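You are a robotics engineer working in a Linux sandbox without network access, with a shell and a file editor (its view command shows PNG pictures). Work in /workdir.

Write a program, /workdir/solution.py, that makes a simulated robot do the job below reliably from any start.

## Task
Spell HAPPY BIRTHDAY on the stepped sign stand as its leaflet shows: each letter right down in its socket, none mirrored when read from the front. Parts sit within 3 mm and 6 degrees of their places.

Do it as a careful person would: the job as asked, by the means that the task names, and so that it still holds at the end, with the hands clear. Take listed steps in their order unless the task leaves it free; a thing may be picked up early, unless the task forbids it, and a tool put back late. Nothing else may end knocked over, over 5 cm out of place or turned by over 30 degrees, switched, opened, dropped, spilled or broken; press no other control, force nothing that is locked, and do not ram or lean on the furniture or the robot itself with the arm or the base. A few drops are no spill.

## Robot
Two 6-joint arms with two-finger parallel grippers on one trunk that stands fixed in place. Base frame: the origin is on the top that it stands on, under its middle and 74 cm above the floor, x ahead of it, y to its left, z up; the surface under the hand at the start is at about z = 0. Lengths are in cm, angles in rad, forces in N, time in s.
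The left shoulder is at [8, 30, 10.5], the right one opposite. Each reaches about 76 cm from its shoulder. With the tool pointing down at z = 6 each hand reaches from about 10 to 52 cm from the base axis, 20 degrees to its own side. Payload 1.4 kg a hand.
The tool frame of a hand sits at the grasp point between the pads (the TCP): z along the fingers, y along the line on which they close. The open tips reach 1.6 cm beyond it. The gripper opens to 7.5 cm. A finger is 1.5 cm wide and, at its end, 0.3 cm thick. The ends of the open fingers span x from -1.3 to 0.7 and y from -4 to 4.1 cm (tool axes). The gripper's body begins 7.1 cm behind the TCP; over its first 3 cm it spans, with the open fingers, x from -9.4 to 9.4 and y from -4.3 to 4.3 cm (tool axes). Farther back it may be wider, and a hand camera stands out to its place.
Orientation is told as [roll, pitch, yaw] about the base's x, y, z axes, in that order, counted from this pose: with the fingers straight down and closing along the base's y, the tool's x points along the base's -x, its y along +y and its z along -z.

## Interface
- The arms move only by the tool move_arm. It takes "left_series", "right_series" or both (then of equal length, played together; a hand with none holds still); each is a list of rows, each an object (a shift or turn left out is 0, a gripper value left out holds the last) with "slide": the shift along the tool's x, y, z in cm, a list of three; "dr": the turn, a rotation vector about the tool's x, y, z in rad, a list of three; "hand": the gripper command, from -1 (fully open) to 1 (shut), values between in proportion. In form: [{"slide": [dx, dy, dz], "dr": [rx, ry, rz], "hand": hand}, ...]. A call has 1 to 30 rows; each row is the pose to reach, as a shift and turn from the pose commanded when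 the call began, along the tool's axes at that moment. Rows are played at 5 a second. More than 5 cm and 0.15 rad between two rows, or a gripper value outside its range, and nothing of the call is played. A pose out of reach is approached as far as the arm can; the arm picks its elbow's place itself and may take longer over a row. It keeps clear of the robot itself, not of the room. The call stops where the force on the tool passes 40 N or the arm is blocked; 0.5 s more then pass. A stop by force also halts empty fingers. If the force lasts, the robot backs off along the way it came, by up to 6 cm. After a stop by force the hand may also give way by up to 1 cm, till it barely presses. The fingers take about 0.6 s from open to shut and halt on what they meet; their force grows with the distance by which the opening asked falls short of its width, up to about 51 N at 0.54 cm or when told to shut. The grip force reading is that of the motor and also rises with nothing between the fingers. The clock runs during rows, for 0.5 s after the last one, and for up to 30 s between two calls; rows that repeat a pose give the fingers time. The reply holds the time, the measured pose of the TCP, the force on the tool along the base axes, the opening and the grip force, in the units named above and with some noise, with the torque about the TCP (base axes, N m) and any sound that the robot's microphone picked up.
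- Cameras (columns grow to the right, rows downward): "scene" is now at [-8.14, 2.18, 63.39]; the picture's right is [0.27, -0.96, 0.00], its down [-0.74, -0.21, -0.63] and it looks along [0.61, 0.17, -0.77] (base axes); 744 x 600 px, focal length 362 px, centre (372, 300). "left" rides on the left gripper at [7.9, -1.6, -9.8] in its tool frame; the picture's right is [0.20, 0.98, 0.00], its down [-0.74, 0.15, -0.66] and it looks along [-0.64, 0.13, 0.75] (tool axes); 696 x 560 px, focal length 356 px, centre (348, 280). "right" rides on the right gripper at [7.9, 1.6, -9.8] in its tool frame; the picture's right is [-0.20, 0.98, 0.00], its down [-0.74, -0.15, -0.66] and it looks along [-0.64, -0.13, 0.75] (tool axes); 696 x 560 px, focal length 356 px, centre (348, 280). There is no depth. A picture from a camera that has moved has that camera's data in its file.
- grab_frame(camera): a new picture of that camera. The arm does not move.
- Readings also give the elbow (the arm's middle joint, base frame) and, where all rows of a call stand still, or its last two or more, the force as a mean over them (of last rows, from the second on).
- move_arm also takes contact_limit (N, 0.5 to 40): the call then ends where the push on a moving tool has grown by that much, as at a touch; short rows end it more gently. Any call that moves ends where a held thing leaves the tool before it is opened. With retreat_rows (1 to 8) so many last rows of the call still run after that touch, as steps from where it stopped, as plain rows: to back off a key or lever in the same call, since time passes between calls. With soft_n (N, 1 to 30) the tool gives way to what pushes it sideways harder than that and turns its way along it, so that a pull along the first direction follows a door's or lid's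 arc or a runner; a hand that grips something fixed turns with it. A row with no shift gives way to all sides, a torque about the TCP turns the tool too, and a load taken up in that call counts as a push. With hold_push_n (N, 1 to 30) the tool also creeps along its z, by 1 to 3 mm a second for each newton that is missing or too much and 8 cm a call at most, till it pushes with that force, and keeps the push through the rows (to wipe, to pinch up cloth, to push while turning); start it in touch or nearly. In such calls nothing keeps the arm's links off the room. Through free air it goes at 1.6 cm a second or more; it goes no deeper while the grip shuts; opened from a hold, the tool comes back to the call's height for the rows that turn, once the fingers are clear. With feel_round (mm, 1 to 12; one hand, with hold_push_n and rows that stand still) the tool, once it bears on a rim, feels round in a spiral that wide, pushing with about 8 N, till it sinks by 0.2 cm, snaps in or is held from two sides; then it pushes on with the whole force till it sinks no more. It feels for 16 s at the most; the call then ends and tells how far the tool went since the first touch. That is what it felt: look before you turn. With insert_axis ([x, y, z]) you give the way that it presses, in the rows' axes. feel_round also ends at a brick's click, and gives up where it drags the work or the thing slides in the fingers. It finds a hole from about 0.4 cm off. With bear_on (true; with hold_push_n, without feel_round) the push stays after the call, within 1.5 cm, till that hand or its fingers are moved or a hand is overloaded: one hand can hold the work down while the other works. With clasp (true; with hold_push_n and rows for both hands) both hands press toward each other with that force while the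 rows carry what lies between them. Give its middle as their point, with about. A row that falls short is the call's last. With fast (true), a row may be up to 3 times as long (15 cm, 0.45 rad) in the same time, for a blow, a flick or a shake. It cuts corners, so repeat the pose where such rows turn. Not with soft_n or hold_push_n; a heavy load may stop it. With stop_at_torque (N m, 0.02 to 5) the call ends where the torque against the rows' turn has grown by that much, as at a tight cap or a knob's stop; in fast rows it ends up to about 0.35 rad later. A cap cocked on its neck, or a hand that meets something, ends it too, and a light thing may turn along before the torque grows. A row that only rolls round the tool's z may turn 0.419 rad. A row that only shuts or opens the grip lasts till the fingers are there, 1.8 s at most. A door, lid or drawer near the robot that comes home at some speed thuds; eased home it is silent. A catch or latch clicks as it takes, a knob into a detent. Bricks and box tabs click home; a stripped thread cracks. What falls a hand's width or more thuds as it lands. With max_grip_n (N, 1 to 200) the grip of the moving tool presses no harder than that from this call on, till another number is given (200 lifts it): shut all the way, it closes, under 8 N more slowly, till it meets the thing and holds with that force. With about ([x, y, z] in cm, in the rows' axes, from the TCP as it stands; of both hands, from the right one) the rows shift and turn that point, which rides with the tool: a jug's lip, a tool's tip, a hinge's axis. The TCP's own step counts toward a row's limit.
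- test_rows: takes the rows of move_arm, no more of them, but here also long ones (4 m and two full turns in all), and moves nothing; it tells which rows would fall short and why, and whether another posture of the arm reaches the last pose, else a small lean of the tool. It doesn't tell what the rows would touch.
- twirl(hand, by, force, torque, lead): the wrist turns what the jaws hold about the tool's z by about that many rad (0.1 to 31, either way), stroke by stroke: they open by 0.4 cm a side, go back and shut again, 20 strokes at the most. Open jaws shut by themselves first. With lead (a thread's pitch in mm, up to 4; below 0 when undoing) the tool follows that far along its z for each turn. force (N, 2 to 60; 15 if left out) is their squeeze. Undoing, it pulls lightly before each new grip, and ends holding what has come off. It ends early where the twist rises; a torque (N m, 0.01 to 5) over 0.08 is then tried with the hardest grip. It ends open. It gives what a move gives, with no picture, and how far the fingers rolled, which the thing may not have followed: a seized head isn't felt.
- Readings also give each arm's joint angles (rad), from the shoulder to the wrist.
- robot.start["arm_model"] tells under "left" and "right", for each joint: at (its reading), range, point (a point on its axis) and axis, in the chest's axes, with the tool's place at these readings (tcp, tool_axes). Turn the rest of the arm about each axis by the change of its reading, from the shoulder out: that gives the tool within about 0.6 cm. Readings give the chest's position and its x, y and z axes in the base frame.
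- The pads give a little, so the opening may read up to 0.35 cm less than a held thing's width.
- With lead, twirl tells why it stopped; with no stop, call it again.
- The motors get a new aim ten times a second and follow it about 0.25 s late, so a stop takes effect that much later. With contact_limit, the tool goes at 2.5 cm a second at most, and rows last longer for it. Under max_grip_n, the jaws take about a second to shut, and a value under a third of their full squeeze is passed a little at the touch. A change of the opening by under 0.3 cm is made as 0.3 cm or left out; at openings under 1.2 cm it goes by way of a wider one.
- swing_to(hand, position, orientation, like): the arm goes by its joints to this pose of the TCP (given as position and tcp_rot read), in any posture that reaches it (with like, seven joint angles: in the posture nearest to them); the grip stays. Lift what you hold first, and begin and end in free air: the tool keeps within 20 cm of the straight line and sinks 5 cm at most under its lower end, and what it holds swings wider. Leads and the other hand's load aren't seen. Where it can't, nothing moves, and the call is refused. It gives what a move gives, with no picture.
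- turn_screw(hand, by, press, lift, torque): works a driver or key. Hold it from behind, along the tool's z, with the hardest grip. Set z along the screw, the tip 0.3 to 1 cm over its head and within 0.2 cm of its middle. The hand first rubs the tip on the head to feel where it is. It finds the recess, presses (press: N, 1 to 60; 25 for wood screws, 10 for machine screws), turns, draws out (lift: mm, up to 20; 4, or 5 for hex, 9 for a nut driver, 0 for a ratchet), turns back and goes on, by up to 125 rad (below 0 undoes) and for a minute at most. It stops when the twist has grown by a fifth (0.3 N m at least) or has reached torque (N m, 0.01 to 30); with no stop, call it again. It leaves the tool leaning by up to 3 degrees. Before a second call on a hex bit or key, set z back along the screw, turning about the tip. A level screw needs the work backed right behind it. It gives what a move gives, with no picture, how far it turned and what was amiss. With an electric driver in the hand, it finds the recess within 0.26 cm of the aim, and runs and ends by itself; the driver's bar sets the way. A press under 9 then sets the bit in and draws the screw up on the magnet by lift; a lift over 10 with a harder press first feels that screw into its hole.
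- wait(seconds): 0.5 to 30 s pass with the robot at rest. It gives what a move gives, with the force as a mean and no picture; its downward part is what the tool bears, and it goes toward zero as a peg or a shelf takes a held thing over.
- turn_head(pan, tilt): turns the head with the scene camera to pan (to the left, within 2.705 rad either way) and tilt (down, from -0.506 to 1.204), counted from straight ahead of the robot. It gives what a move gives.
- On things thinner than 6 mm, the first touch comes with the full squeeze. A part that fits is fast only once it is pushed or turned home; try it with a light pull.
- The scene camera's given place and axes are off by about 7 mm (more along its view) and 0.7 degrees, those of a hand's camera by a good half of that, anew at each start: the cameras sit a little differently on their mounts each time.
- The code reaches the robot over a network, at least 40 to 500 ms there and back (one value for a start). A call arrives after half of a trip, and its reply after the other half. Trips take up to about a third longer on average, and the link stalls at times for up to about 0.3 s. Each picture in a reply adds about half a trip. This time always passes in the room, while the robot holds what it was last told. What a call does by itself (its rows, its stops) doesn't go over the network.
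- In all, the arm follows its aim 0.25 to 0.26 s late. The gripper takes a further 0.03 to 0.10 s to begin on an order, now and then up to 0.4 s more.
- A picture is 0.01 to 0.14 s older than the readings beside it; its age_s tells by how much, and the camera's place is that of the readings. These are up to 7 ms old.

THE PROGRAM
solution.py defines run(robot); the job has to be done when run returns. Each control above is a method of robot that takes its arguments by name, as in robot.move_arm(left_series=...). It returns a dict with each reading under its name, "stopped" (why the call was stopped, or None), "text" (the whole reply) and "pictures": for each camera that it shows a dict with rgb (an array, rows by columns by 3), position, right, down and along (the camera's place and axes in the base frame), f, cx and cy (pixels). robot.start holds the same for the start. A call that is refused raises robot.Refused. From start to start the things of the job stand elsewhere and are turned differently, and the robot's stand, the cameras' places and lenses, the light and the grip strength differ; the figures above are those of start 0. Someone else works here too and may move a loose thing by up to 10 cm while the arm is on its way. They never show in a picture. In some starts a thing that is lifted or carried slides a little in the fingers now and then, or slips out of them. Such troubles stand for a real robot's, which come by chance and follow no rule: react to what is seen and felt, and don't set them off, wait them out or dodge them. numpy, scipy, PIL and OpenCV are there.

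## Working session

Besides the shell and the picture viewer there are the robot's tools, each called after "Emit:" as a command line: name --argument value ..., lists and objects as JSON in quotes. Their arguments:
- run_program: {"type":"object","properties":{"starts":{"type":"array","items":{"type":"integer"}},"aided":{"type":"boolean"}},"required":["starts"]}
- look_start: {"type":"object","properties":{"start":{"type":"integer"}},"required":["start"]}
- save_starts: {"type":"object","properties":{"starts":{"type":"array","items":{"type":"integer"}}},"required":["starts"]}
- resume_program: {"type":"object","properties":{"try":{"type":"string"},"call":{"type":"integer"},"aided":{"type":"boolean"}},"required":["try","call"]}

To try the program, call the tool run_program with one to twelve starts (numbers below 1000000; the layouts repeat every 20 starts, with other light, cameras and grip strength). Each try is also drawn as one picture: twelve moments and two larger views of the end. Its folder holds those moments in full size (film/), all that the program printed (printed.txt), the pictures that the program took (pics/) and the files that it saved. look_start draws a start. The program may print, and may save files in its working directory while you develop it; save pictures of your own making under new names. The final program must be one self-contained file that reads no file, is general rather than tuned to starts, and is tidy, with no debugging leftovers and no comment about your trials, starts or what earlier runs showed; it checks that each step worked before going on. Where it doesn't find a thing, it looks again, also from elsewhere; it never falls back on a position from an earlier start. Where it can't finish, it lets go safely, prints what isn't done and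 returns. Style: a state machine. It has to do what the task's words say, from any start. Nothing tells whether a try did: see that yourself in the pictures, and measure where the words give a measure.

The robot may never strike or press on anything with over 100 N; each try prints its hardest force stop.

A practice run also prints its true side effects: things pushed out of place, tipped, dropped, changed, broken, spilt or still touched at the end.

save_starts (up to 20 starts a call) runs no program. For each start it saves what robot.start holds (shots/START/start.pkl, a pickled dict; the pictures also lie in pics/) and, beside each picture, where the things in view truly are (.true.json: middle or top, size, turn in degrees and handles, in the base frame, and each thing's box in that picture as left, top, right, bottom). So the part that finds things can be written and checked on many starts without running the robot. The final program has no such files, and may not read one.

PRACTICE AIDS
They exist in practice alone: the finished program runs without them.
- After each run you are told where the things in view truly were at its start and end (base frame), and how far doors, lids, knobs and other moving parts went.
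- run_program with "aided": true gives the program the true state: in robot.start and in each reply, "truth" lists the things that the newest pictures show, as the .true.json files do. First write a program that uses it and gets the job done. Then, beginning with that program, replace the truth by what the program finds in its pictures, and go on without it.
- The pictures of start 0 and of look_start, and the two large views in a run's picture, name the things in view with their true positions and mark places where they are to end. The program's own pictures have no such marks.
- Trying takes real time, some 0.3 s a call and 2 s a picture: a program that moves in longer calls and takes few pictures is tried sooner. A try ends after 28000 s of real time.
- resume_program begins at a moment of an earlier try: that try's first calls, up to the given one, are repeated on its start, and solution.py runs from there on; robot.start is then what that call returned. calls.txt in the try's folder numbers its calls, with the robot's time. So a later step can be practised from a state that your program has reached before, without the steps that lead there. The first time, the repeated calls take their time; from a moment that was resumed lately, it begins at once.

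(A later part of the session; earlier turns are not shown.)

View /workdir/view/l0.jpg

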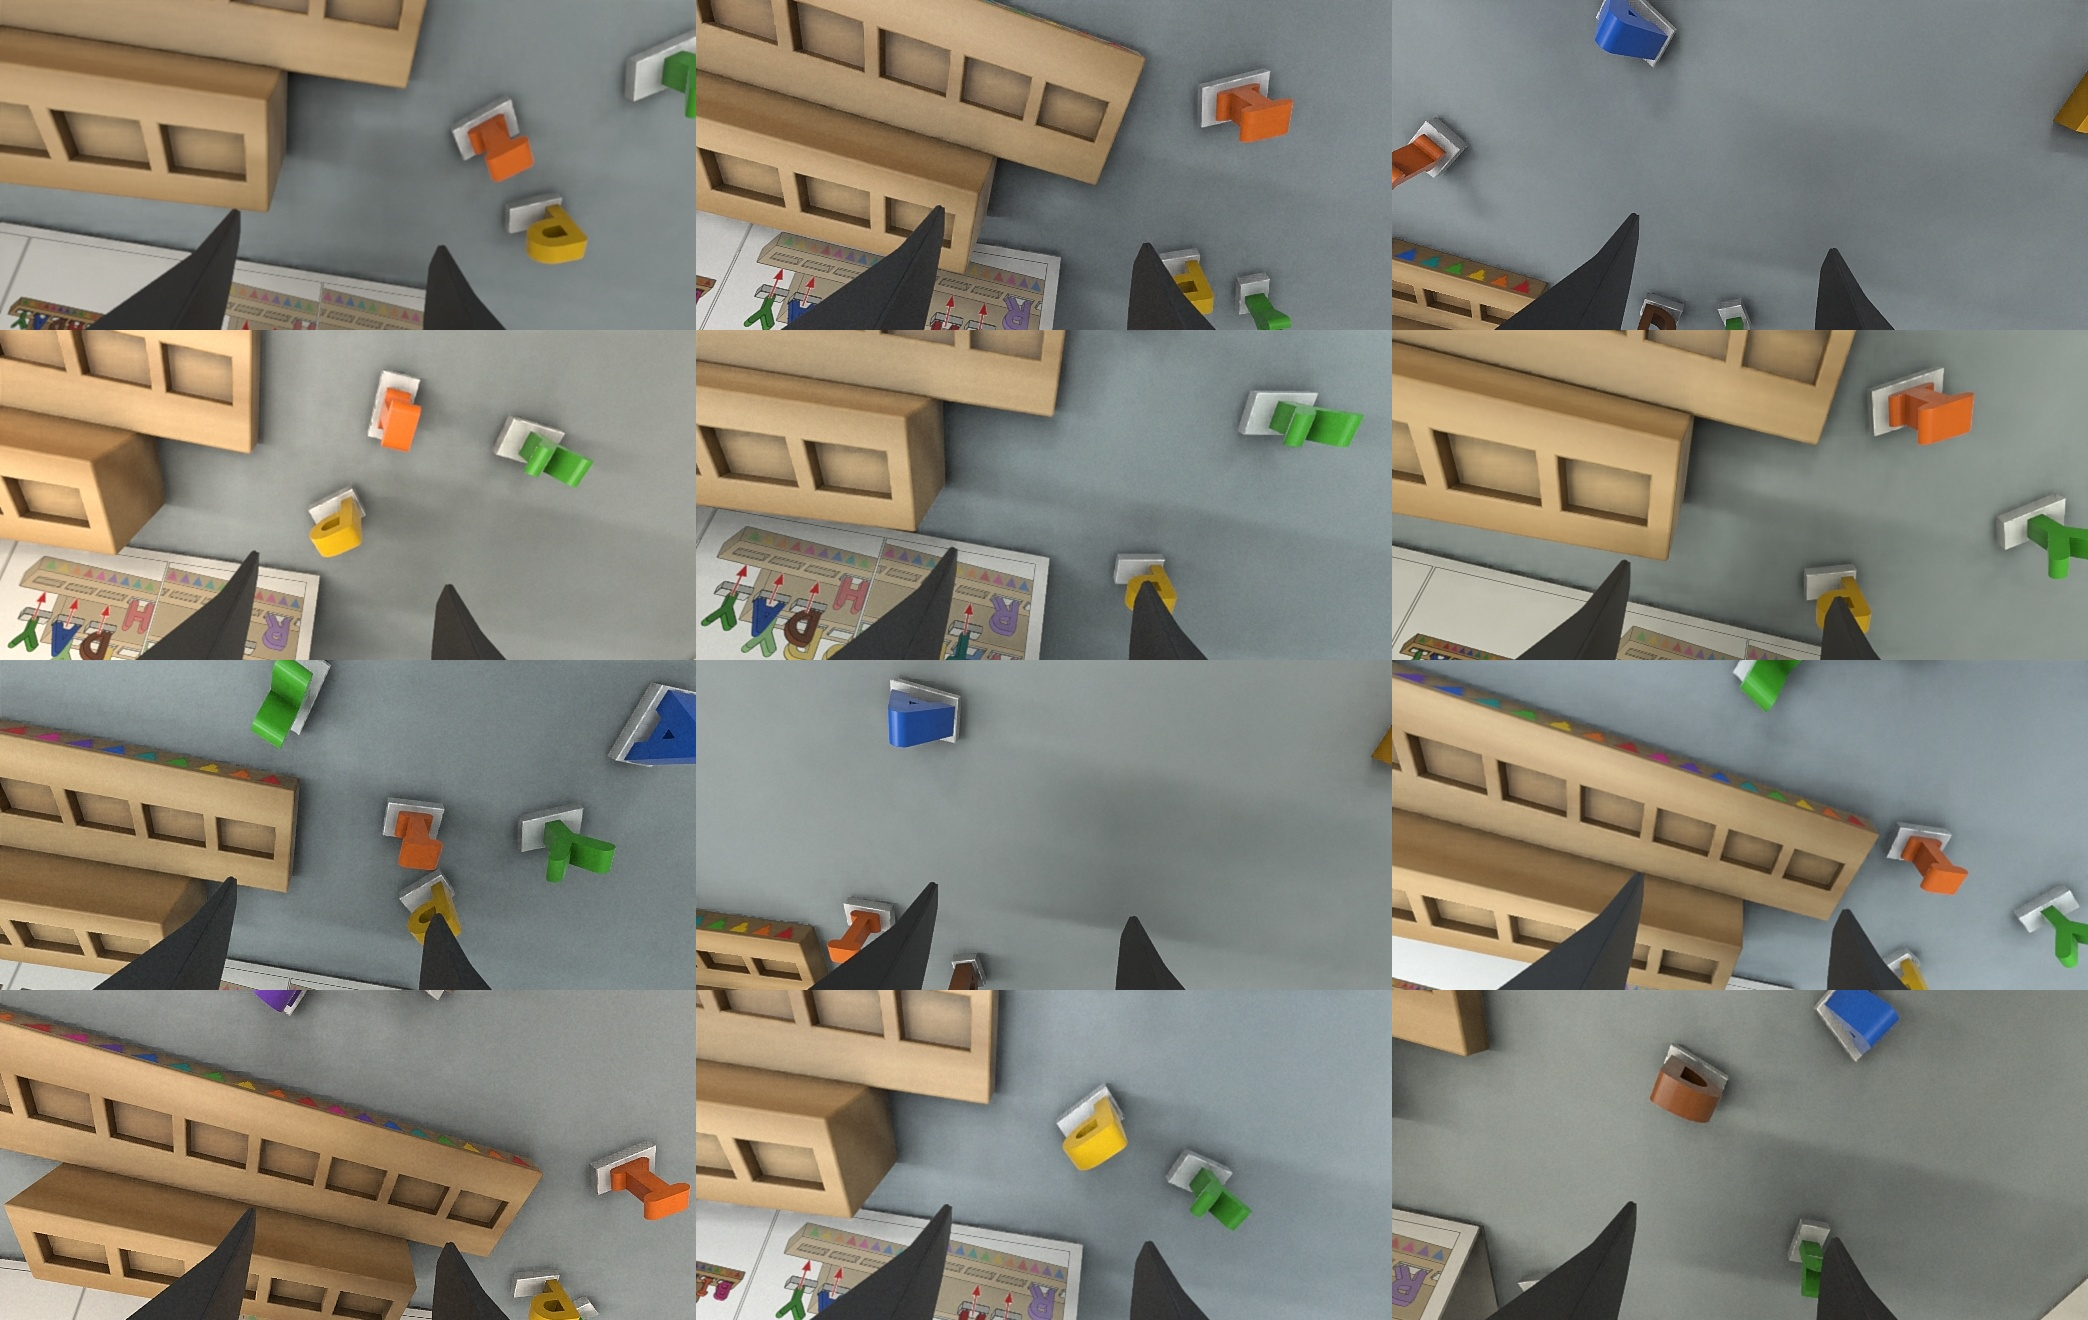

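View /workdir/view/s1.jpg

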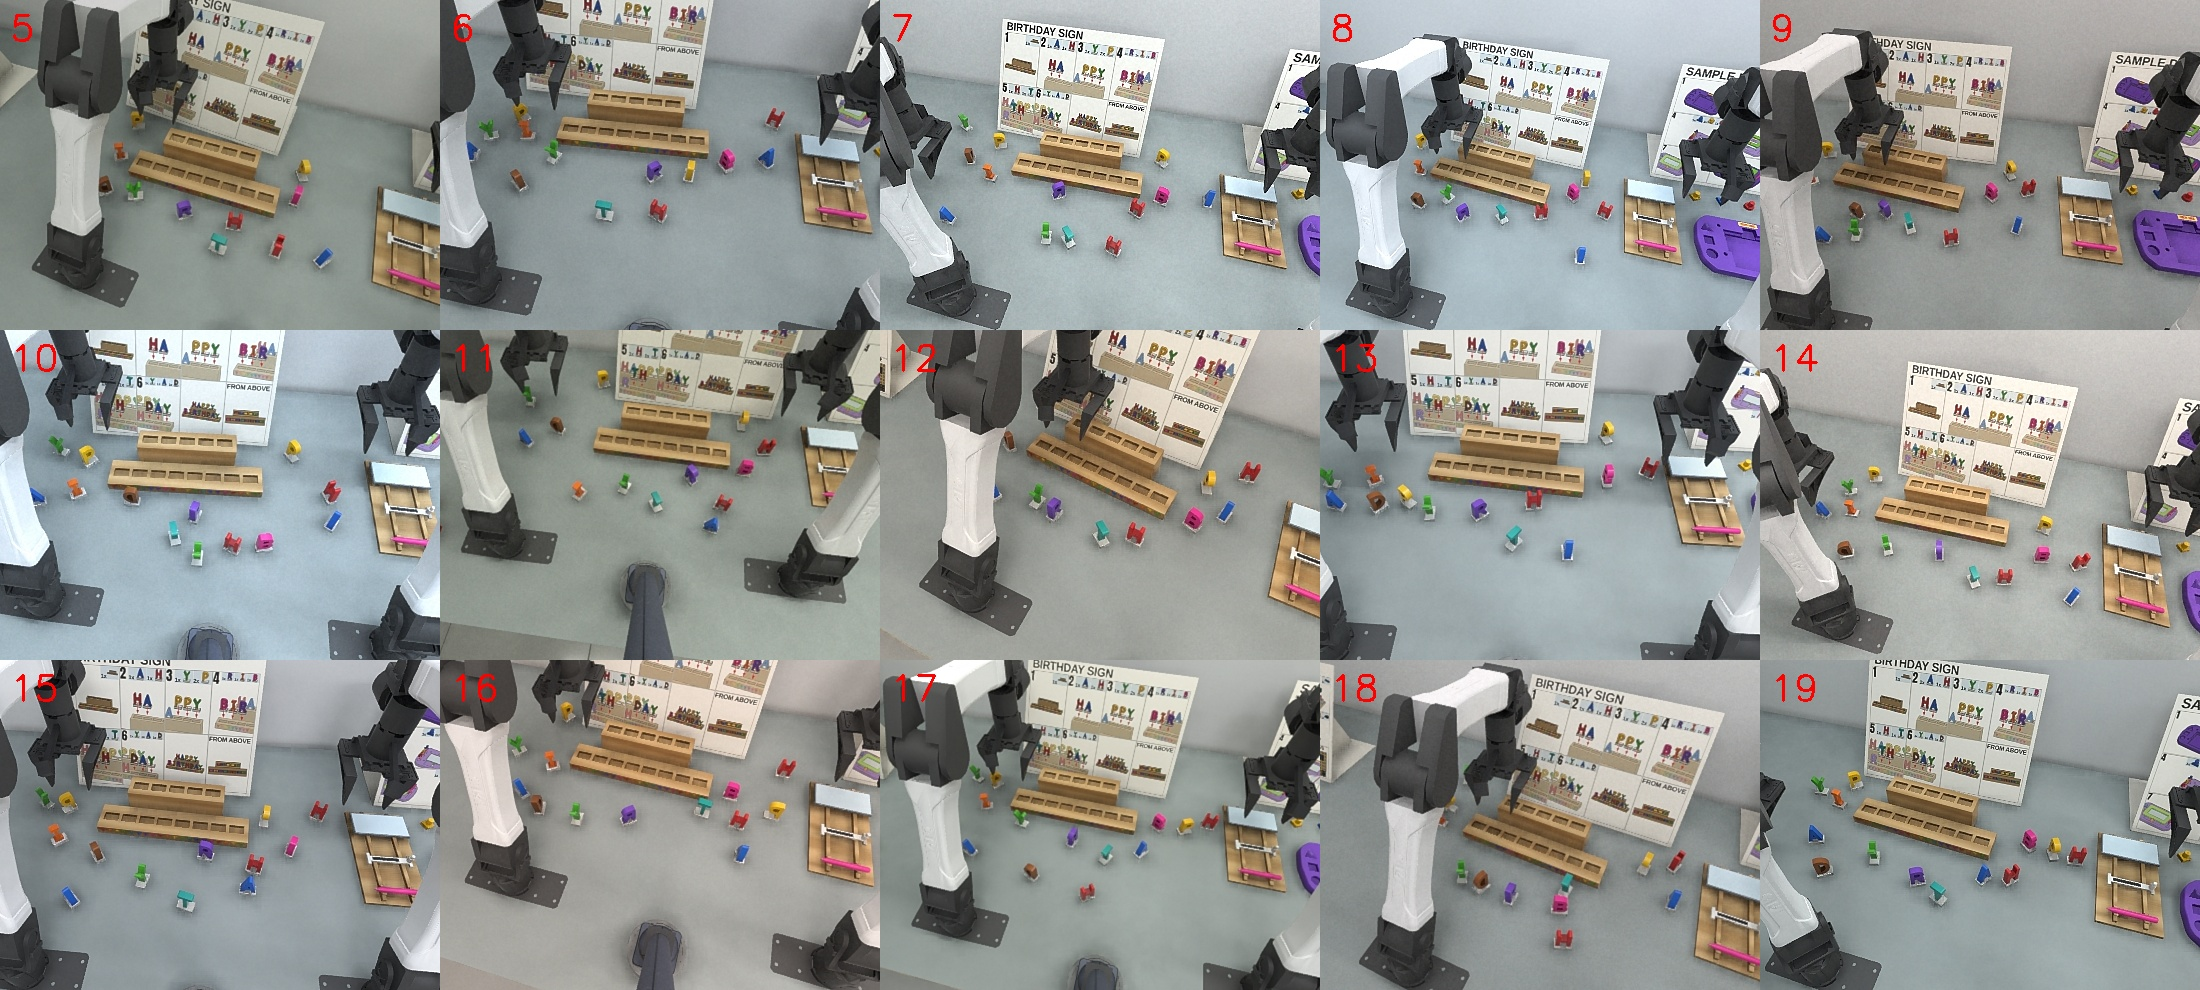

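```bash
cd /workdir; cat > solution.py <<'E'
import time, numpy as np
def run(robot):
    def show(tag, r, t0):
        print(tag, 'real %.2f' % (time.time()-t0), 'pics', list(r.get('pictures', {}).keys()), 'stopped', r['stopped'])
        print(r['text'])
    t=time.time(); r=robot.move_arm(left_series=[{"slide":[0,0,-2.5]},{"slide":[0,0,-5]}]); show('move',r,t)
    print({k:v for k,v in r.items() if k not in('pictures','text')})
    t=time.time(); r=robot.wait(seconds=1); show('wait',r,t)
    t=time.time(); r=robot.grab_frame(camera='left'); show('grab',r,t)
    t=time.time(); r=robot.test_rows(left_series=[{"slide":[-20,0,0]}]); show('test',r,t)
    t=time.time(); r=robot.swing_to(hand='left',position=[30,30,18],orientation=[0,0,-1.0]); show('swing',r,t)
    t=time.time(); r=robot.move_arm(left_series=[{"hand":0.0}],right_series=[{"hand":1.0}]); show('both',r,t)
    t=time.time(); r=robot.turn_head(pan=0.2,tilt=0.9); show('head',r,t)
    t=time.time(); r=robot.grab_frame(camera='right'); show('grab',r,t)
E
```

```text
(no output)
```

Emit:
run_program --starts '[0]' --aided true

```text
start 0: the program ran to its end; ended at 9 s after 8 calls; force stops 0; side effects: none; picture: runs/003_start0/film.png
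truly, at the start (base frame, cm): birthday sign stand middle [36.2, 15.6, 3.4], turned -86.0 degrees; capital h sign letter middle [25.8, 3.9, 2.5], turned -49.0 degrees; capital p sign letter middle [43.0, -8.8, 2.5], turned -146.0 degrees; capital p sign letter middle [41.5, 43.3, 2.5], turned -62.0 degrees; capital y sign letter middle [24.9, 13.1, 2.5], turned 49.0 degrees; capital b sign letter middle [21.2, -3.9, 2.5], turned -109.0 degrees; capital i sign letter middle [37.1, 37.5, 2.5], turned 133.0 degrees; capital r sign letter middle [20.3, 19.8, 2.5], turned -48.0 degrees; capital t sign letter middle [19.2, 10.5, 2.5], turned -107.0 degrees; capital h sign letter middle [33.7, -7.6, 2.5], turned -57.0 degrees; capital d sign letter middle [24.6, 30.0, 2.5], turned -78.0 degrees; capital a sign letter middle [25.1, -13.0, 2.5], turned -163.0 degrees; capital y sign letter middle [32.2, 45.2, 2.5], turned -52.0 degrees; screen panel middle [42.0, -27.0, 2.0], turned -90.0 degrees; eraser bar middle [33.0, -27.0, 2.8], turned 0.0 degrees; parts rest middle [35.0, -27.0, 1.0], turned -90.0 degrees
truly, at the end (base frame, cm): birthday sign stand middle [36.2, 15.6, 3.4], turned -86.0 degrees; capital h sign letter middle [25.8, 3.9, 2.5], turned -49.0 degrees; capital a sign letter middle [23.9, 44.3, 2.5], turned 58.0 degrees; capital p sign letter middle [43.0, -8.8, 2.5], turned -146.0 degrees; capital p sign letter middle [41.5, 43.3, 2.5], turned -62.0 degrees; capital y sign letter middle [24.9, 13.1, 2.5], turned 49.0 degrees; capital b sign letter middle [21.2, -3.9, 2.5], turned -109.0 degrees; capital i sign letter middle [37.1, 37.5, 2.5], turned 133.0 degrees; capital r sign letter middle [20.3, 19.8, 2.5], turned -48.0 degrees; capital t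 sign letter middle [19.2, 10.5, 2.5], turned -107.0 degrees; capital h sign letter middle [33.7, -7.6, 2.5], turned -57.0 degrees; capital d sign letter middle [24.6, 30.0, 2.5], turned -78.0 degrees; capital a sign letter middle [25.1, -13.0, 2.5], turned -163.0 degrees; capital y sign letter middle [32.2, 45.2, 2.5], turned -52.0 degrees; screen panel middle [42.0, -27.0, 2.0], turned -90.0 degrees; eraser bar middle [33.0, -27.0, 2.8], turned 0.0 degrees
es)
swing real 0.35 pics [] stopped None
clock: 5.4
left_position: [30.28, 29.98, 17.84]
left_tcp_rot: [0.0, -0.003, -0.991]
left_force: [4.9, 0.2, 3.2]
left_moment: [0.05, 0.03, 0.1]
left_gripper_width: 7.51
left_grip_force: 0.1
left_joint angles: [0.136, 0.005, 0.0, 1.606, 1.527, 1.569, -0.857]
left_elbow: [8.08, 29.69, 36.89]
right_position: [39.66, -29.63, 12.22]
right_tcp_rot: [0.005, 0.026, 0.002]
right_force: [1.1, -0.5, 2.3]
right_moment: [0.03, 0.0, -0.01]
right_gripper_width: 7.51
right_grip_force: 0.1
right_joint angles: [0.007, 0.452, 0.0, 1.285, 1.431, 1.566, 0.007]
right_elbow: [19.49, -29.89, 34.31]
chest position: [0.0, 0.0, 10.5]
chest axes: [[1.0, 0.0, 0.0], [0.0, 1.0, 0.0], [0.0, 0.0, 1.0]]
head pan, tilt: [0.271, 0.883]
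both real 0.44 pics [] stopped None
clock: 7.0
left_position: [30.23, 30.0, 17.8]
left_tcp_rot: [-0.002, -0.002, -0.999]
left_force: [3.2, -0.8, 0.8]
left_mean force: [2.68, -0.46, 1.49]
left_moment: [0.0, -0.05, -0.01]
left_gripper_width: 3.8
left_grip_force: 0.1
left_joint angles: [0.136, 0.005, 0.0, 1.609, 1.529, 1.569, -0.862]
left_elbow: [8.08, 29.69, 36.89]
right_position: [39.65, -29.62, 12.21]
right_tcp_rot: [0.005, 0.026, 0.002]
right_force: [-2.3, 0.0, -1.1]
right_mean force: [-0.97, 0.35, -0.35]
right_moment: [0.0, -0.03, 0.03]
right_gripper_width: 0.0
right_grip_force: 39.5
right_joint angles: [0.007, 0.452, 0.0, 1.285, 1.431, 1.566, 0.007]
right_elbow: [19.51, -29.91, 34.21]
left joints allow a turn about the tool's z of: [0.698, -2.793]
right joints allow a turn about the tool's z of: [2.094, -2.094]
chest position: [0.0, 0.0, 10.5]
chest axes: [[1.0, 0.0, 0.0], [0.0, 1.0, 0.0], [0.0, 0.0, 1.0]]
head pan, tilt: [0.271, 0.883]
head real 0.30 pics [] stopped None
clock: 8.3
left_position: [30.23, 30.0, 17.8]
left_tcp_rot: [-0.002, 0.0, -0.999]
left_force: [2.7, -0.1, -0.1]
left_moment: [0.0, -0.02, -0.01]
left_gripper_width: 3.8
left_grip_force: 0.0
left_joint angles: [0.136, 0.005, 0.0, 1.609, 1.529, 1.569, -0.862]
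left_elbow: [8.08, 29.69, 36.89]
right_position: [39.66, -29.65, 12.21]
right_tcp_rot: [0.005, 0.026, 0.0]
right_force: [-0.1, -0.3, -0.7]
right_moment: [0.02, 0.01, -0.03]
right_gripper_width: 0.0
right_grip_force: 39.5
right_joint angles: [0.007, 0.452, 0.0, 1.285, 1.431, 1.566, 0.007]
right_elbow: [19.51, -29.91, 34.21]
chest position: [0.0, 0.0, 10.5]
chest axes: [[1.0, 0.0, 0.0], [0.0, 1.0, 0.0], [0.0, 0.0, 1.0]]
head pan, tilt: [0.199, 0.902]
grab real 0.48 pics ['right'] stopped None
taken
```

```bash
cd /workdir; ls -R runs/003_start0 | head -40; cat runs/003_start0/calls.txt; grep -v '^\(left\|right\|chest\|head pan\)' runs/003_start0/printed.txt | cut -c1-1500
```

```text
runs/003_start0:
calls.txt
film
film.png
pics
printed.txt
solution.py

runs/003_start0/film:
00_0s.png
01_0s.png
02_0s.png
03_5s.png
04_5s.png
05_5s.png
06_5s.png
07_5s.png
08_5s.png
09_9s.png
10_9s.png
11_9s.png

runs/003_start0/pics:
000_left.json
000_left.png
000_right.json
000_right.png
000_scene.json
000_scene.png
003_left.json
003_left.png
009_right.json
009_right.png
1 1.2 s move_arm
2 3.0 s wait
3 3.4 s grab_frame
4 4.0 s test_rows
5 5.4 s swing_to
6 7.0 s move_arm
7 8.3 s turn_head
8 8.8 s grab_frame
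move real 0.29 pics [] stopped None
clock: 1.2
{'stopped': None, 'clock': 1.2, 'left_position': [39.66, 29.7, 14.92], 'left_tcp_rot': [-0.004, 0.017, 0.001], 'left_force': [-9.2, -1.1, -4.6], 'left_moment': [0.0, -0.03, 0.03], 'left_gripper_width': 7.51, 'left_grip_force': 0.0, 'left_joint angles': [0.005, 0.459, 0.0, 1.164, 1.534, 1.567, 0.007], 'left_elbow': [19.69, 29.9, 34.2], 'left hand out of reach, approached as far as the arm can': 'row 2 (row 2: joint 4 at its end (1 is at the shoulder); short by 1.8 cm and 0.0 rad)', 'right_position': [39.66, -29.64, 12.21], 'right_tcp_rot': [0.005, 0.026, 0.002], 'right_force': [0.3, -0.2, 0.2], 'right_moment': [-0.03, 0.01, -0.05], 'right_gripper_width': 7.51, 'right_grip_force': 0.1, 'right_joint angles': [0.007, 0.452, 0.0, 1.285, 1.431, 1.566, 0.007], 'right_elbow': [19.51, -29.89, 34.2], "left joints allow a turn about the tool's z of": [2.094, -2.094], 'chest position': [0.0, 0.0, 10.5], 'chest axes': [[1.0, 0.0, 0.0], [0.0, 1.0, 0.0], [0.0, 0.0, 1.0]], 'head pan, tilt': [0.271, 0.883], 'truth': [{'name': 'birthday sign stand', 'centre': [36.2, 15.6, 3.4], 'size': [33.2, 11.6, 6.8], 'yaw': -86.0, 'tilt': 0, 'foot_top_z': [0.0, 6.8]}, {'name': 'capital h sign letter', 'centre': [25.8, 3.9, 2.5], 'size': [3.2, 2.0, 5.0], 'yaw': -49.0, 'tilt': 0, 'foot_top_z': [0.0, 5.1]}, {'name': 'capital p sign letter', 'centre': [43.0, -8.8, 2.5], 'size': [3.2, 2.0, 5.0], 'yaw': -146.0, 'tilt': 0, 'foot_top_z': [0.0, 5.1]}, {'name': 'capital p sign letter', 'centre': [41.5, 43.3, 2.5], '
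wait real 0.34 pics [] stopped None
clock: 3.0
grab real 0.49 pics ['left'] stopped None
taken
test real 0.19 pics [] stopped None
swing real 0.35 pics [] stopped None
clock: 5.4
both real 0.44 pics [] stopped None
clock: 7.0
head real 0.30 pics [] stopped None
clock: 8.3
grab real 0.48 pics ['right'] stopped None
taken
```

View /workdir/runs/003_start0/film.png

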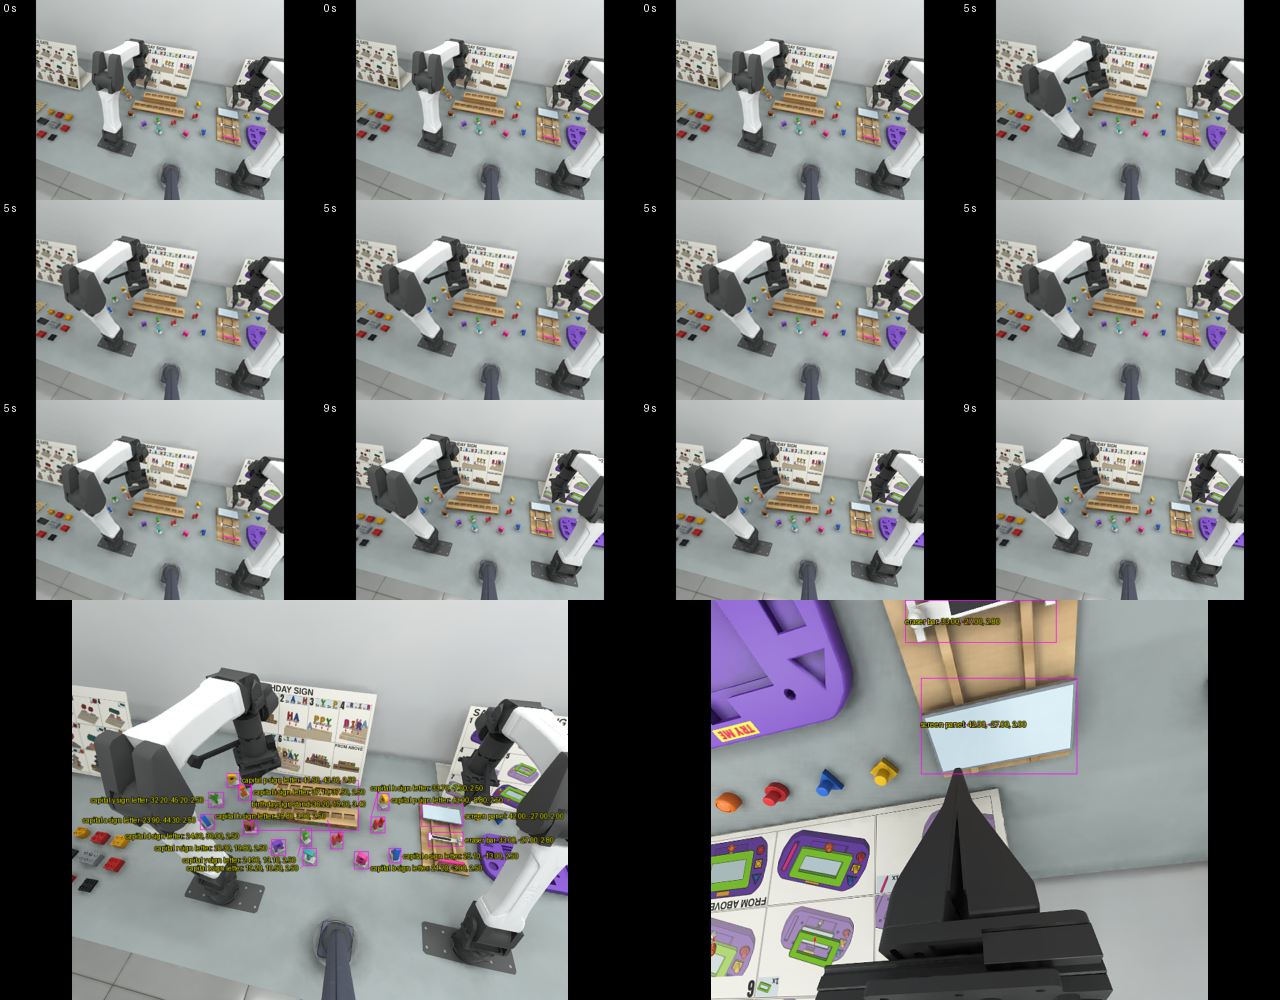

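```bash
mkdir -p /workdir/dev; cd /workdir/dev; cat > kin.py <<'E'
import numpy as np, math
from scipy.spatial.transform import Rotation as Rot
DOWN = np.diag([-1.0, 1.0, -1.0])
def rv(v): return Rot.from_rotvec(v).as_matrix()
def lg(R): return Rot.from_matrix(R).as_rotvec()
def rx(a): c,s=math.cos(a),math.sin(a); return np.array([[1,0,0],[0,c,-s],[0,s,c]])
def ry(a): c,s=math.cos(a),math.sin(a); return np.array([[c,0,s],[0,1,0],[-s,0,c]])
def rz(a): c,s=math.cos(a),math.sin(a); return np.array([[c,-s,0],[s,c,0],[0,0,1]])
def pose(R,p):
    T=np.eye(4); T[:3,:3]=R; T[:3,3]=p; return T
def inv(T): return pose(T[:3,:3].T,-T[:3,:3].T@T[:3,3])
def from_rpy(r): return rz(r[2])@ry(r[1])@rx(r[0])@DOWN
def to_rpy(R): return Rot.from_matrix(R@DOWN).as_euler('xyz')
def ortho(R):
    u,_,v=np.linalg.svd(R); return u@v
J=[0,1,3,4,5,6]
class Kin:
    def __init__(s,start,side):
        m=start['arm_model'][side]; c=np.array(start['chest position'])
        c=np.array([0,0,10.5])
        s.at=np.array(m['at'])[J]; s.rng=np.array(m['range'])[J]
        s.pt=np.array(m['point'])[J]+c; ax=np.array(m['axis'])[J]; s.ax=ax/np.linalg.norm(ax,axis=1)[:,None]
        s.T0=pose(ortho(np.array(m['tool_axes']).T),np.array(m['tcp'])+c)
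    def fk(s,q,full=False):
        T=np.eye(4); A=[];P=[]
        for i in range(6):
            A.append(T[:3,:3]@s.ax[i]); P.append(T[:3,:3]@s.pt[i]+T[:3,3])
            R=rv(s.ax[i]*(q[i]-s.at[i])); T=T@pose(R,s.pt[i]-R@s.pt[i])
        T=T@s.T0
        return (T,np.array(A),np.array(P)) if full else T
if __name__=='__main__':
    import pickle
    np.set_printoptions(precision=3,suppress=True)
    for st in (0,2,19):
      d=pickle.load(open(f'../shots/{st}/start.pkl','rb'))
      for side in('left','right'):
        k=Kin(d,side)
        print(side,k.rng.T)
        T,A,P=k.fk([0,0,math.pi/2,math.pi/2,math.pi/2,0],True); print(T,A,P,sep='\n')
        pic=d['pictures'][side]; C=pose(np.array([pic['right'],pic['down'],pic['along']]).T,pic['position'])
        print(inv(k.T0)@C)
      break
E
python3 kin.py
```

```text
left [[-2.583 -1.536  0.035 -1.536  0.035 -2.059]
 [ 3.019  2.059  3.054  1.536  3.107  2.059]]
[[-1.    -0.     0.    28.097]
 [-0.     1.    -0.    30.   ]
 [-0.    -0.    -1.    18.879]
 [ 0.     0.     0.     1.   ]]
[[ 0.  0. -1.]
 [-0.  1.  0.]
 [-0.  1. -0.]
 [-0.  1. -0.]
 [ 1.  0.  0.]
 [-0.  0.  1.]]
[[ 6.    30.     6.41 ]
 [ 8.    29.993 10.5  ]
 [ 7.995 29.997 36.898]
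 [32.501 29.994 42.903]
 [36.446 30.    35.503]
 [32.499 30.005 31.971]]
[[ 0.202 -0.738 -0.643  7.89 ]
 [ 0.979  0.154  0.132 -1.556]
 [ 0.002 -0.657  0.754 -9.814]
 [ 0.     0.     0.     1.   ]]
right [[-2.583 -1.536  0.035 -1.536  0.035 -2.059]
 [ 3.019  2.059  3.054  1.536  3.107  2.059]]
[[ -1.     -0.      0.     28.099]
 [ -0.      1.      0.    -30.   ]
 [ -0.      0.     -1.     18.874]
 [  0.      0.      0.      1.   ]]
[[ 0.  0.  1.]
 [ 0.  1.  0.]
 [ 0.  1.  0.]
 [ 0.  1.  0.]
 [-1.  0. -0.]
 [ 0.  0. -1.]]
[[  6.    -30.      6.41 ]
 [  8.    -29.993  10.5  ]
 [  7.998 -29.999  36.905]
 [ 32.493 -29.996  42.909]
 [ 36.451 -30.001  35.502]
 [ 32.493 -30.003  31.975]]
[[-0.203 -0.739 -0.643  7.821]
 [ 0.979 -0.152 -0.135  1.625]
 [ 0.002 -0.657  0.754 -9.768]
 [ 0.     0.     0.     1.   ]]
```

```bash
cd /workdir/dev; cat >> kin.py <<'E'

# closed form
UP,FORE,FOFF,LINK,TZ,TX=26.4,24.5,6.0,7.4,16.63,4.4
FL=math.hypot(FORE,FOFF); FA=math.atan2(FOFF,FORE)
SIGN={'left':1.0,'right':-1.0}
LO=np.array([-2.583,-1.536,0.035,-1.536,0.035,-2.059]); HI=np.array([3.019,2.059,3.054,1.536,3.107,2.059])
def ik(side,T):
    s=SIGN[side]; R=T[:3,:3]; z=R[:,2]; x=R[:,0]
    W=T[:3,3]-TZ*z-TX*x-np.array([6,30*s,10.5])
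    az=math.atan2(W[1],W[0]); e=np.array([math.cos(az),math.sin(az),0]); n=np.array([-e[1],e[0],0])
    phi=math.atan2(-z[2],z@e)
    r=W@e-2-LINK*math.cos(phi); h=W[2]+LINK*math.sin(phi)
    D=math.hypot(r,h)
    c=(D*D-UP*UP-FL*FL)/(2*UP*FL)
    if abs(c)>=1: return None
    b=math.acos(c)
    q2=math.atan2(r,h)-math.atan2(FL*math.sin(b),UP+FL*c)
    q3=b+FA
    q4=phi-q2-q3+math.pi/2
    yaw=math.asin(z@n)
    a=e*math.sin(phi)+np.array([0,0,math.cos(phi)])
    x0=-a; y0=np.cross(z,x0)
    roll=math.atan2(x@y0,x@x0)
    return np.array([-s*az,q2,q3,q4,math.pi/2+s*yaw,-s*roll])
def margin(side,T):
    q=ik(side,T)
    if q is None: return -1
    return min((q-LO).min(),(HI-q).min(),q[2]-FA)
E
cat > t1.py <<'E'
from kin import *
import pickle
np.set_printoptions(precision=3,suppress=True,linewidth=200)
d=pickle.load(open('../shots/0/start.pkl','rb'))
rng=np.random.default_rng(0)
for side in SIGN:
    k=Kin(d,side)
    for i in range(3):
        q=np.array([0,0.4,1.4,1.0,1.57,0])+rng.normal(size=6)*0.3
        print(ik(side,k.fk(q))-q)
# reach for sockets
import json
for st in range(20):
    t=json.load(open(f'../shots/{st}/pics/000_scene.true.json'))['things'][0]
    c=np.array(t['centre']);c[2]=0; yaw=math.radians(t['yaw'])
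    out=[]
    for row,(n,v,z) in enumerate([(5,3.0,6.2),(8,-3,2.0)]):
        for i in range(n):
            p=c+rz(yaw)@np.array([(i-(n-1)/2)*4,v,z+3.5])
            best=[]
            for side in SIGN:
                for flip in (0,1):
                    for tl in sorted(range(-45,46,5),key=abs):
                        R=rz(yaw+flip*math.pi)@ry(math.radians(tl))@DOWN
                        if all(margin(side,pose(R,p+[0,0,dz]))>m for dz,m in((0,0.12),(2,0.08))):
                            best.append((abs(tl),f"{side[0]}{flip}{tl:+d}"));break
            out.append(','.join(b[1] for b in sorted(best)[:2]))
    print(st,c[:2],' '.join(out[:5]),'|',' '.join(out[5:]))
E
python3 t1.py
```

```text
[-0. -0.  0.  0. -0. -0.]
[-0. -0.  0. -0. -0. -0.]
[-0. -0.  0. -0. -0. -0.]
[-0.  0. -0.  0. -0. -0.]
[-0.     0.    -0.001  0.    -0.    -0.   ]
[-0.  0. -0.  0. -0. -0.]
0 [36.2 15.6] l0+0,l1+0 l0+0,l1+0 l0+0,l1+0 l0+0,l1+15 l0-5,r1-25 | l0+0,l1+0 l0+0,l1+0 l0+0,l1+0 l0+0,l1+0 l0+0,l1+20 l0+0,r1-15 l0+0,r1-5 l0+0,r1+0
1 [39.1 15.8] l0+0,l1+0 l0+0,l1+0 l0+0,l1+0 l1+0,l0-5 l0-10,l1+10 | l0+0,l1+0 l0+0,l1+0 l0+0,l1+0 l0+0,l1+0 l0+0,l1+0 l0+0,l1+15 l0+0,r1-10 l0+0,r1-5
2 [42.7 17.5] l0+0,l1+0 l1+0,l0-5 l1+0,l0-10 l1+5,l0-15 l1+5,l0-15 | l0+0,l1+0 l0+0,l1+0 l0+0,l1+0 l0+0,l1+0 l0+0,l1+0 l0+0,l1+0 l0+0,l1+0 l0+0,r1-10
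3 [38.9  6.9] l0+0,l1+0 l0-5,l1+15 l0-10,r1-30 l0-15,r1-25 l0-20,r1-20 | l0+0,l1+0 l0+0,l1+0 l0+0,l1+15 l0+0,r1-15 l0+0,r1-10 l0+0,r1+0 r1+0,l0-5 r1+0,l0-15
4 [35.7 12.4] l0+0,l1+0 l0+0,l1+0 l0+0,l1+15 l0-5,r1-25 l0-10,r1-20 | l0+0,l1+0 l0+0,l1+0 l0+0,l1+0 l0+0,l1+15 l0+0,r1-15 l0+0,r1-5 l0+0,r1+0 l0+0,r1+0
5 [35.3 16.1] l0+0,l1+0 l0+0,l1+0 l0+0,l1+0 l0+0,l1+10 l0-5,r1-25 | l0+0,l1+0 l0+0,l1+0 l0+0,l1+0 l0+0,l1+0 l0+0,l1+10 l0+0,r1-10 l0+0,r1-5 l0+0,r1+0
6 [45.3 10.4] l1+5,l0-15 l1+5,l0-20 l1+10,l0-20 l0-25,r1-45 l0-30,r1-40 | l0+0,l1+0 l0+0,l1+0 l0+0,l1+0 l0+0,l1+10 l0+0,r1-25 l0-5,r1-20 l0-10,r1-15 r1-5,l0-20
7 [44.2 15.1] l1+0,l0-10 l1+5,l0-15 l1+5,l0-15 l1+5,l0-20 l1+15,l0-25 | l0+0,l1+0 l0+0,l1+0 l0+0,l1+0 l0+0,l1+0 l0+0,l1+0 l0+0,l1+15 l0+0,r1-15 l0-10,r1-10
8 [43.3 20.3] l0+0,l1+0 l1+0,l0-5 l1+0,l0-10 l1+0,l0-10 l1+5,l0-15 | l0+0,l1+0 l0+0,l1+0 l0+0,l1+0 l0+0,l1+0 l0+0,l1+0 l0+0,l1+0 l0+0,l1+0 l0+0,l1+10
9 [43. 24.] l0+0,l1-5 l0+0,l1+0 l0+0,l1+0 l1+0,l0-5 l1+0,l0-10 | l0+0,l1+0 l0+0,l1+0 l0+0,l1+0 l0+0,l1+0 l0+0,l1+0 l0+0,l1+0 l0+0,l1+0 l0+0,l1+0
10 [38.1  9.1] l0+0,l1+0 l0+0,l1+10 l0-5,l1+30 l0-10,r1-25 l0-15,r1-20 | l0+0,l1+0 l0+0,l1+0 l0+0,l1+10 l0+0,r1-15 l0+0,r1-10 l0+0,r1-5 r1+0,l0-5 r1+0,l0-10
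11 [36.9 -0.3] l0-5,l1+20 l0-10,r1-20 l0-15,r1-15 r1-10,l0-20 r1-5,l0-25 | l0+0,l1+5 l0+0,r1-15 l0+0,r1-5 l0+0,r1+0 l0+0,r1+0 r1+0,l0-10 r1+0,l0-15 r1+0,r0+5
12 [42.6 21.7] l0+0,l1+0 l0+0,l1+0 l0+0,l1+0 l1+0,l0-5 l1+0,l0-10 | l0+0,l1+0 l0+0,l1+0 l0+0,l1+0 l0+0,l1+0 l0+0,l1+0 l0+0,l1+0 l0+0,l1+0 l0+0,l1+10
13 [45.4  4. ] l1+15,l0-30 l1+15,l0-30 l1+20,l0-30 r1-30,l0-35 r1-25,l0-40 | l0+0,l1+0 l0+0,l1+0 l0+0,l1+0 l0+0,l1+10 l0-5,r1-15 r1-10,l0-15 r1+0,l0-20 r1+0,l0-25
14 [37.8 18.3] l0+0,l1+0 l0+0,l1+0 l0+0,l1+0 l0+0,l1+0 l0-5,l1+20 | l0+0,l1+0 l0+0,l1+0 l0+0,l1+0 l0+0,l1+0 l0+0,l1+5 l0+0,l1+20 l0+0,r1-15 l0+0,r1-5
15 [41.   8.4] l1+0,l0-5 l1+0,l0-10 l1+5,l0-15 l0-20,l1+25 l0-20,r1-20 | l0+0,l1+0 l0+0,l1+0 l0+0,l1+0 l0+0,l1+5 l0+0,r1-15 l0+0,r1-5 r1+0,l0-5 r1+0,l0-10
16 [40.8 13. ] l0+0,l1+0 l1+0,l0-5 l1+0,l0-10 l1+5,l0-10 l0-15,l1+30 | l0+0,l1+0 l0+0,l1+0 l0+0,l1+0 l0+0,l1+0 l0+0,l1+10 l0+0,r1-15 l0+0,r1-10 r1+0,l0-5
17 [42.4 13.2] l1+0,l0-5 l1+0,l0-10 l1+0,l0-10 l1+5,l0-15 l0-20,l1+20 | l0+0,l1+0 l0+0,l1+0 l0+0,l1+0 l0+0,l1+0 l0+0,l1+5 l0+0,r1-15 l0+0,r1-10 l0-5,r1-5
18 [42.1 20.3] l0+0,l1+0 l0+0,l1+0 l0+0,l1+0 l1+0,l0-5 l1+0,l0-10 | l0+0,l1+0 l0+0,l1+0 l0+0,l1+0 l0+0,l1+0 l0+0,l1+0 l0+0,l1+0 l0+0,l1+5 l0+0,r1-15
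19 [43.5 23.2] l0+0,l1-5 l0+0,l1+0 l1+0,l0-5 l1+0,l0-10 l1+5,l0-15 | l0+0,l1+0 l0+0,l1+0 l0+0,l1+0 l0+0,l1+0 l0+0,l1+0 l0+0,l1+0 l0+0,l1+0 l0+0,l1+5
```

```bash
cd /workdir/dev; python3 - <<'E'
s=open('kin.py').read()
a=s.index("if __name__"); b=s.index("# closed form")
open('kin.py','w').write(s[:a]+s[b:])
E
cat >> kin.py <<'E'
def fk(side,q):
    s=SIGN[side]; az=-s*q[0]; e=np.array([math.cos(az),math.sin(az),0]); n=np.array([-e[1],e[0],0]); u=np.array([0,0,1.])
    p=np.array([6,30*s,10.5])+2*e+UP*(e*math.sin(q[1])+u*math.cos(q[1]))
    a=q[1]+q[2]-FA; p=p+FL*(e*math.sin(a)+u*math.cos(a))
    phi=q[1]+q[2]+q[3]-math.pi/2; d=e*math.cos(phi)-u*math.sin(phi); W=p+LINK*d
    yaw=s*(q[4]-math.pi/2); z=d*math.cos(yaw)+n*math.sin(yaw)
    x0=-(e*math.sin(phi)+u*math.cos(phi)); y0=np.cross(z,x0); r=-s*q[5]
    x=x0*math.cos(r)+y0*math.sin(r)
    return pose(np.array([x,np.cross(z,x),z]).T,W+TZ*z+TX*x)
CAM={'left':pose(ortho(np.array([[0.202,-0.738,-0.643],[0.979,0.154,0.132],[0.002,-0.657,0.754]])),[7.87,-1.59,-9.8]),
     'right':pose(ortho(np.array([[-0.203,-0.739,-0.643],[0.979,-0.152,-0.135],[0.002,-0.657,0.754]])),[7.87,1.59,-9.8])}
E
cat > exp_base.py <<'E'
import pickle, time
class Ex:
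    def __init__(s,robot):
        s.robot=robot; s.r=robot.start; s.log=[]; s.cmd={h:s.meas(h) for h in SIGN}; s.n=0
    def meas(s,h): return pose(from_rpy(s.r[h+'_tcp_rot']),s.r[h+'_position'])
    def keep(s,r):
        s.r=r
        if r['stopped']: print('STOP',r['stopped'])
        for k in r:
            if 'reach' in k: print(k,r[k])
    def swing(s,h,T):
        q=ik(h,T)
        s.keep(s.robot.swing_to(hand=h,position=T[:3,3].tolist(),orientation=to_rpy(T[:3,:3]).tolist(),like=np.insert(q,2,0).tolist())); s.cmd[h]=T
    def rows(s,h,Ts,hand=None,**kw):
        for i in range(0,len(Ts),30):
            rows=[]
            for T in Ts[i:i+30]:
                D=inv(s.cmd[h])@T; row={'slide':D[:3,3].tolist(),'dr':lg(D[:3,:3]).tolist()}
                if hand is not None: row['hand']=hand
                rows.append(row)
            s.keep(s.robot.move_arm(**{h+'_series':rows},**kw)); s.cmd[h]=T
            if s.r['stopped']: s.cmd[h]=s.meas(h); return
    def line(s,h,T,step=3.0,hand=None,hold=0,**kw):
        A=s.cmd[h]; w=lg(A[:3,:3].T@T[:3,:3]); d=T[:3,3]-A[:3,3]
        n=max(1,int(np.ceil(max(np.linalg.norm(d)/step,np.linalg.norm(w)/0.12))))
        s.rows(h,[pose(A[:3,:3]@rv(w*t),A[:3,3]+d*t) for t in np.arange(1,n+1)/n]+[T]*hold,hand,**kw)
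    def joint(s,h,T,hand=None):
        a=ik(h,s.cmd[h]); b=ik(h,T)
        for n in range(1,200):
            Ts=[fk(h,a+(b-a)*t) for t in np.arange(0,n+1)/n]
            if all(np.linalg.norm(x[:3,3]-y[:3,3])<4 and np.linalg.norm(lg(x[:3,:3].T@y[:3,:3]))<0.14 for x,y in zip(Ts,Ts[1:])): break
        s.rows(h,Ts[1:],hand)
    def shot(s,cam,tag=''):
        r=s.robot.grab_frame(camera=cam); p=r['pictures'][cam]
        s.log.append(dict(cam=cam,tag=tag,pic=p,truth=r.get('truth'),cmd=dict(s.cmd),r={k:v for k,v in s.r.items() if k not in('pictures',)},keys=list(r.keys())))
        return r
    def note(s,tag):
        s.log.append(dict(cam=None,tag=tag,cmd=dict(s.cmd),r={k:v for k,v in s.r.items() if k not in('pictures',)}))
    def save(s): pickle.dump(s.log,open('log.pkl','wb'))
def look_pose(h,cpos,target,rolls=np.arange(-180,180,10),minz=9,prefer=0):
    al=np.array(target,float)-cpos; al/=np.linalg.norm(al)
    r=np.cross(al,[0,0,1.]); r/=np.linalg.norm(r); dn=np.cross(al,r)
    best=None
    for a in rolls:
        C=pose(np.array([r,dn,al]).T@rz(math.radians(a)),cpos); T=C@inv(CAM[h]); m=margin(h,T)
        if m>0.08 and T[2,3]>minz:
            sc=min(m,0.3)-0.002*abs((a-180+180)%360-180)
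            if best is None or sc>best[0]: best=(sc,T)
    return None if best is None else best[1]
E
cat > exp1.py <<'E'
def run(robot):
    e=Ex(robot)
    e.swing('left',pose(DOWN,[30,30,16])); e.swing('right',pose(DOWN,[30,-30,16]))
    # subject: left tool pointing forward, level; observer: right camera
    TR=None
    for z,x in ((30,30),):
        TR=look_pose('right',np.array([x,-18,z+4.]),[x+2,10,z-2],minz=15)
        print(TR)
    e.joint('right',TR)
    for hand in (-1,0.65):
      for roll in np.radians([-110,-80,-45,0,45,80,110]):
        R=rz(-0.5)@ry(-0.6)@DOWN@rz(roll)
        W=np.array([28,19,42.]); T=pose(R,W+R@[TX,0,TZ])
        print(roll,margin('left',T),T[:3,3])
        if margin('left',T)<0.03: continue
        e.joint('left',T,hand); e.keep(robot.wait(seconds=0.5))
        e.shot('right'); e.shot('scene')
        if abs(roll)<0.01: e.shot('left')
    e.save()
E
cat kin.py exp_base.py exp1.py > ../solution.py; python3 - <<'E'
exec(open('../solution.py').read())
np.set_printoptions(precision=2,suppress=True)
print(look_pose('right',np.array([30,-18,34.]),[32,10,28],minz=15))
for roll in np.radians([-110,-80,-45,0,45,80,110]):
        R=rz(-0.5)@ry(-0.6)@DOWN@rz(roll)
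        W=np.array([28,19,42.]); T=pose(R,W+R@[TX,0,TZ])
        print(roll,margin('left',T),T[:3,3],ik('left',T),np.abs(fk('left',ik('left',T))-T).max())
E
```

```text
[[ 0.49 -0.79  0.37 31.01]
 [-0.78 -0.21  0.59 -5.73]
 [-0.39 -0.58 -0.71 31.  ]
 [ 0.    0.    0.    1.  ]]
-1.9198621771937625 0.16914495935624507 [35.35 10.27 29.12] [ 0.46 -0.15  1.49  1.21  1.55  1.89] 7.105427357601002e-15
-1.3962634015954636 0.33091834000963827 [33.61 11.   27.84] [ 0.46 -0.15  1.49  1.21  1.55  1.37] 1.4210854715202004e-14
-0.7853981633974483 0.33091834000963827 [32.5  13.   26.52] [ 0.46 -0.15  1.49  1.21  1.55  0.76] 1.4210854715202004e-14
0.0 0.33091834000963827 [33.05 16.24 25.79] [ 0.46 -0.15  1.49  1.21  1.55 -0.03] 1.4210854715202004e-14
0.7853981633974483 0.33091834000963827 [35.48 18.46 26.52] [ 0.46 -0.15  1.49  1.21  1.55 -0.82] 1.4210854715202004e-14
1.3962634015954636 0.33091834000963827 [37.76 18.6  27.84] [ 0.46 -0.15  1.49  1.21  1.55 -1.43] 1.4210854715202004e-14
1.9198621771937625 0.10913068625623046 [39.31 17.53 29.12] [ 0.46 -0.15  1.49  1.21  1.55 -1.95] 7.105427357601002e-15
```

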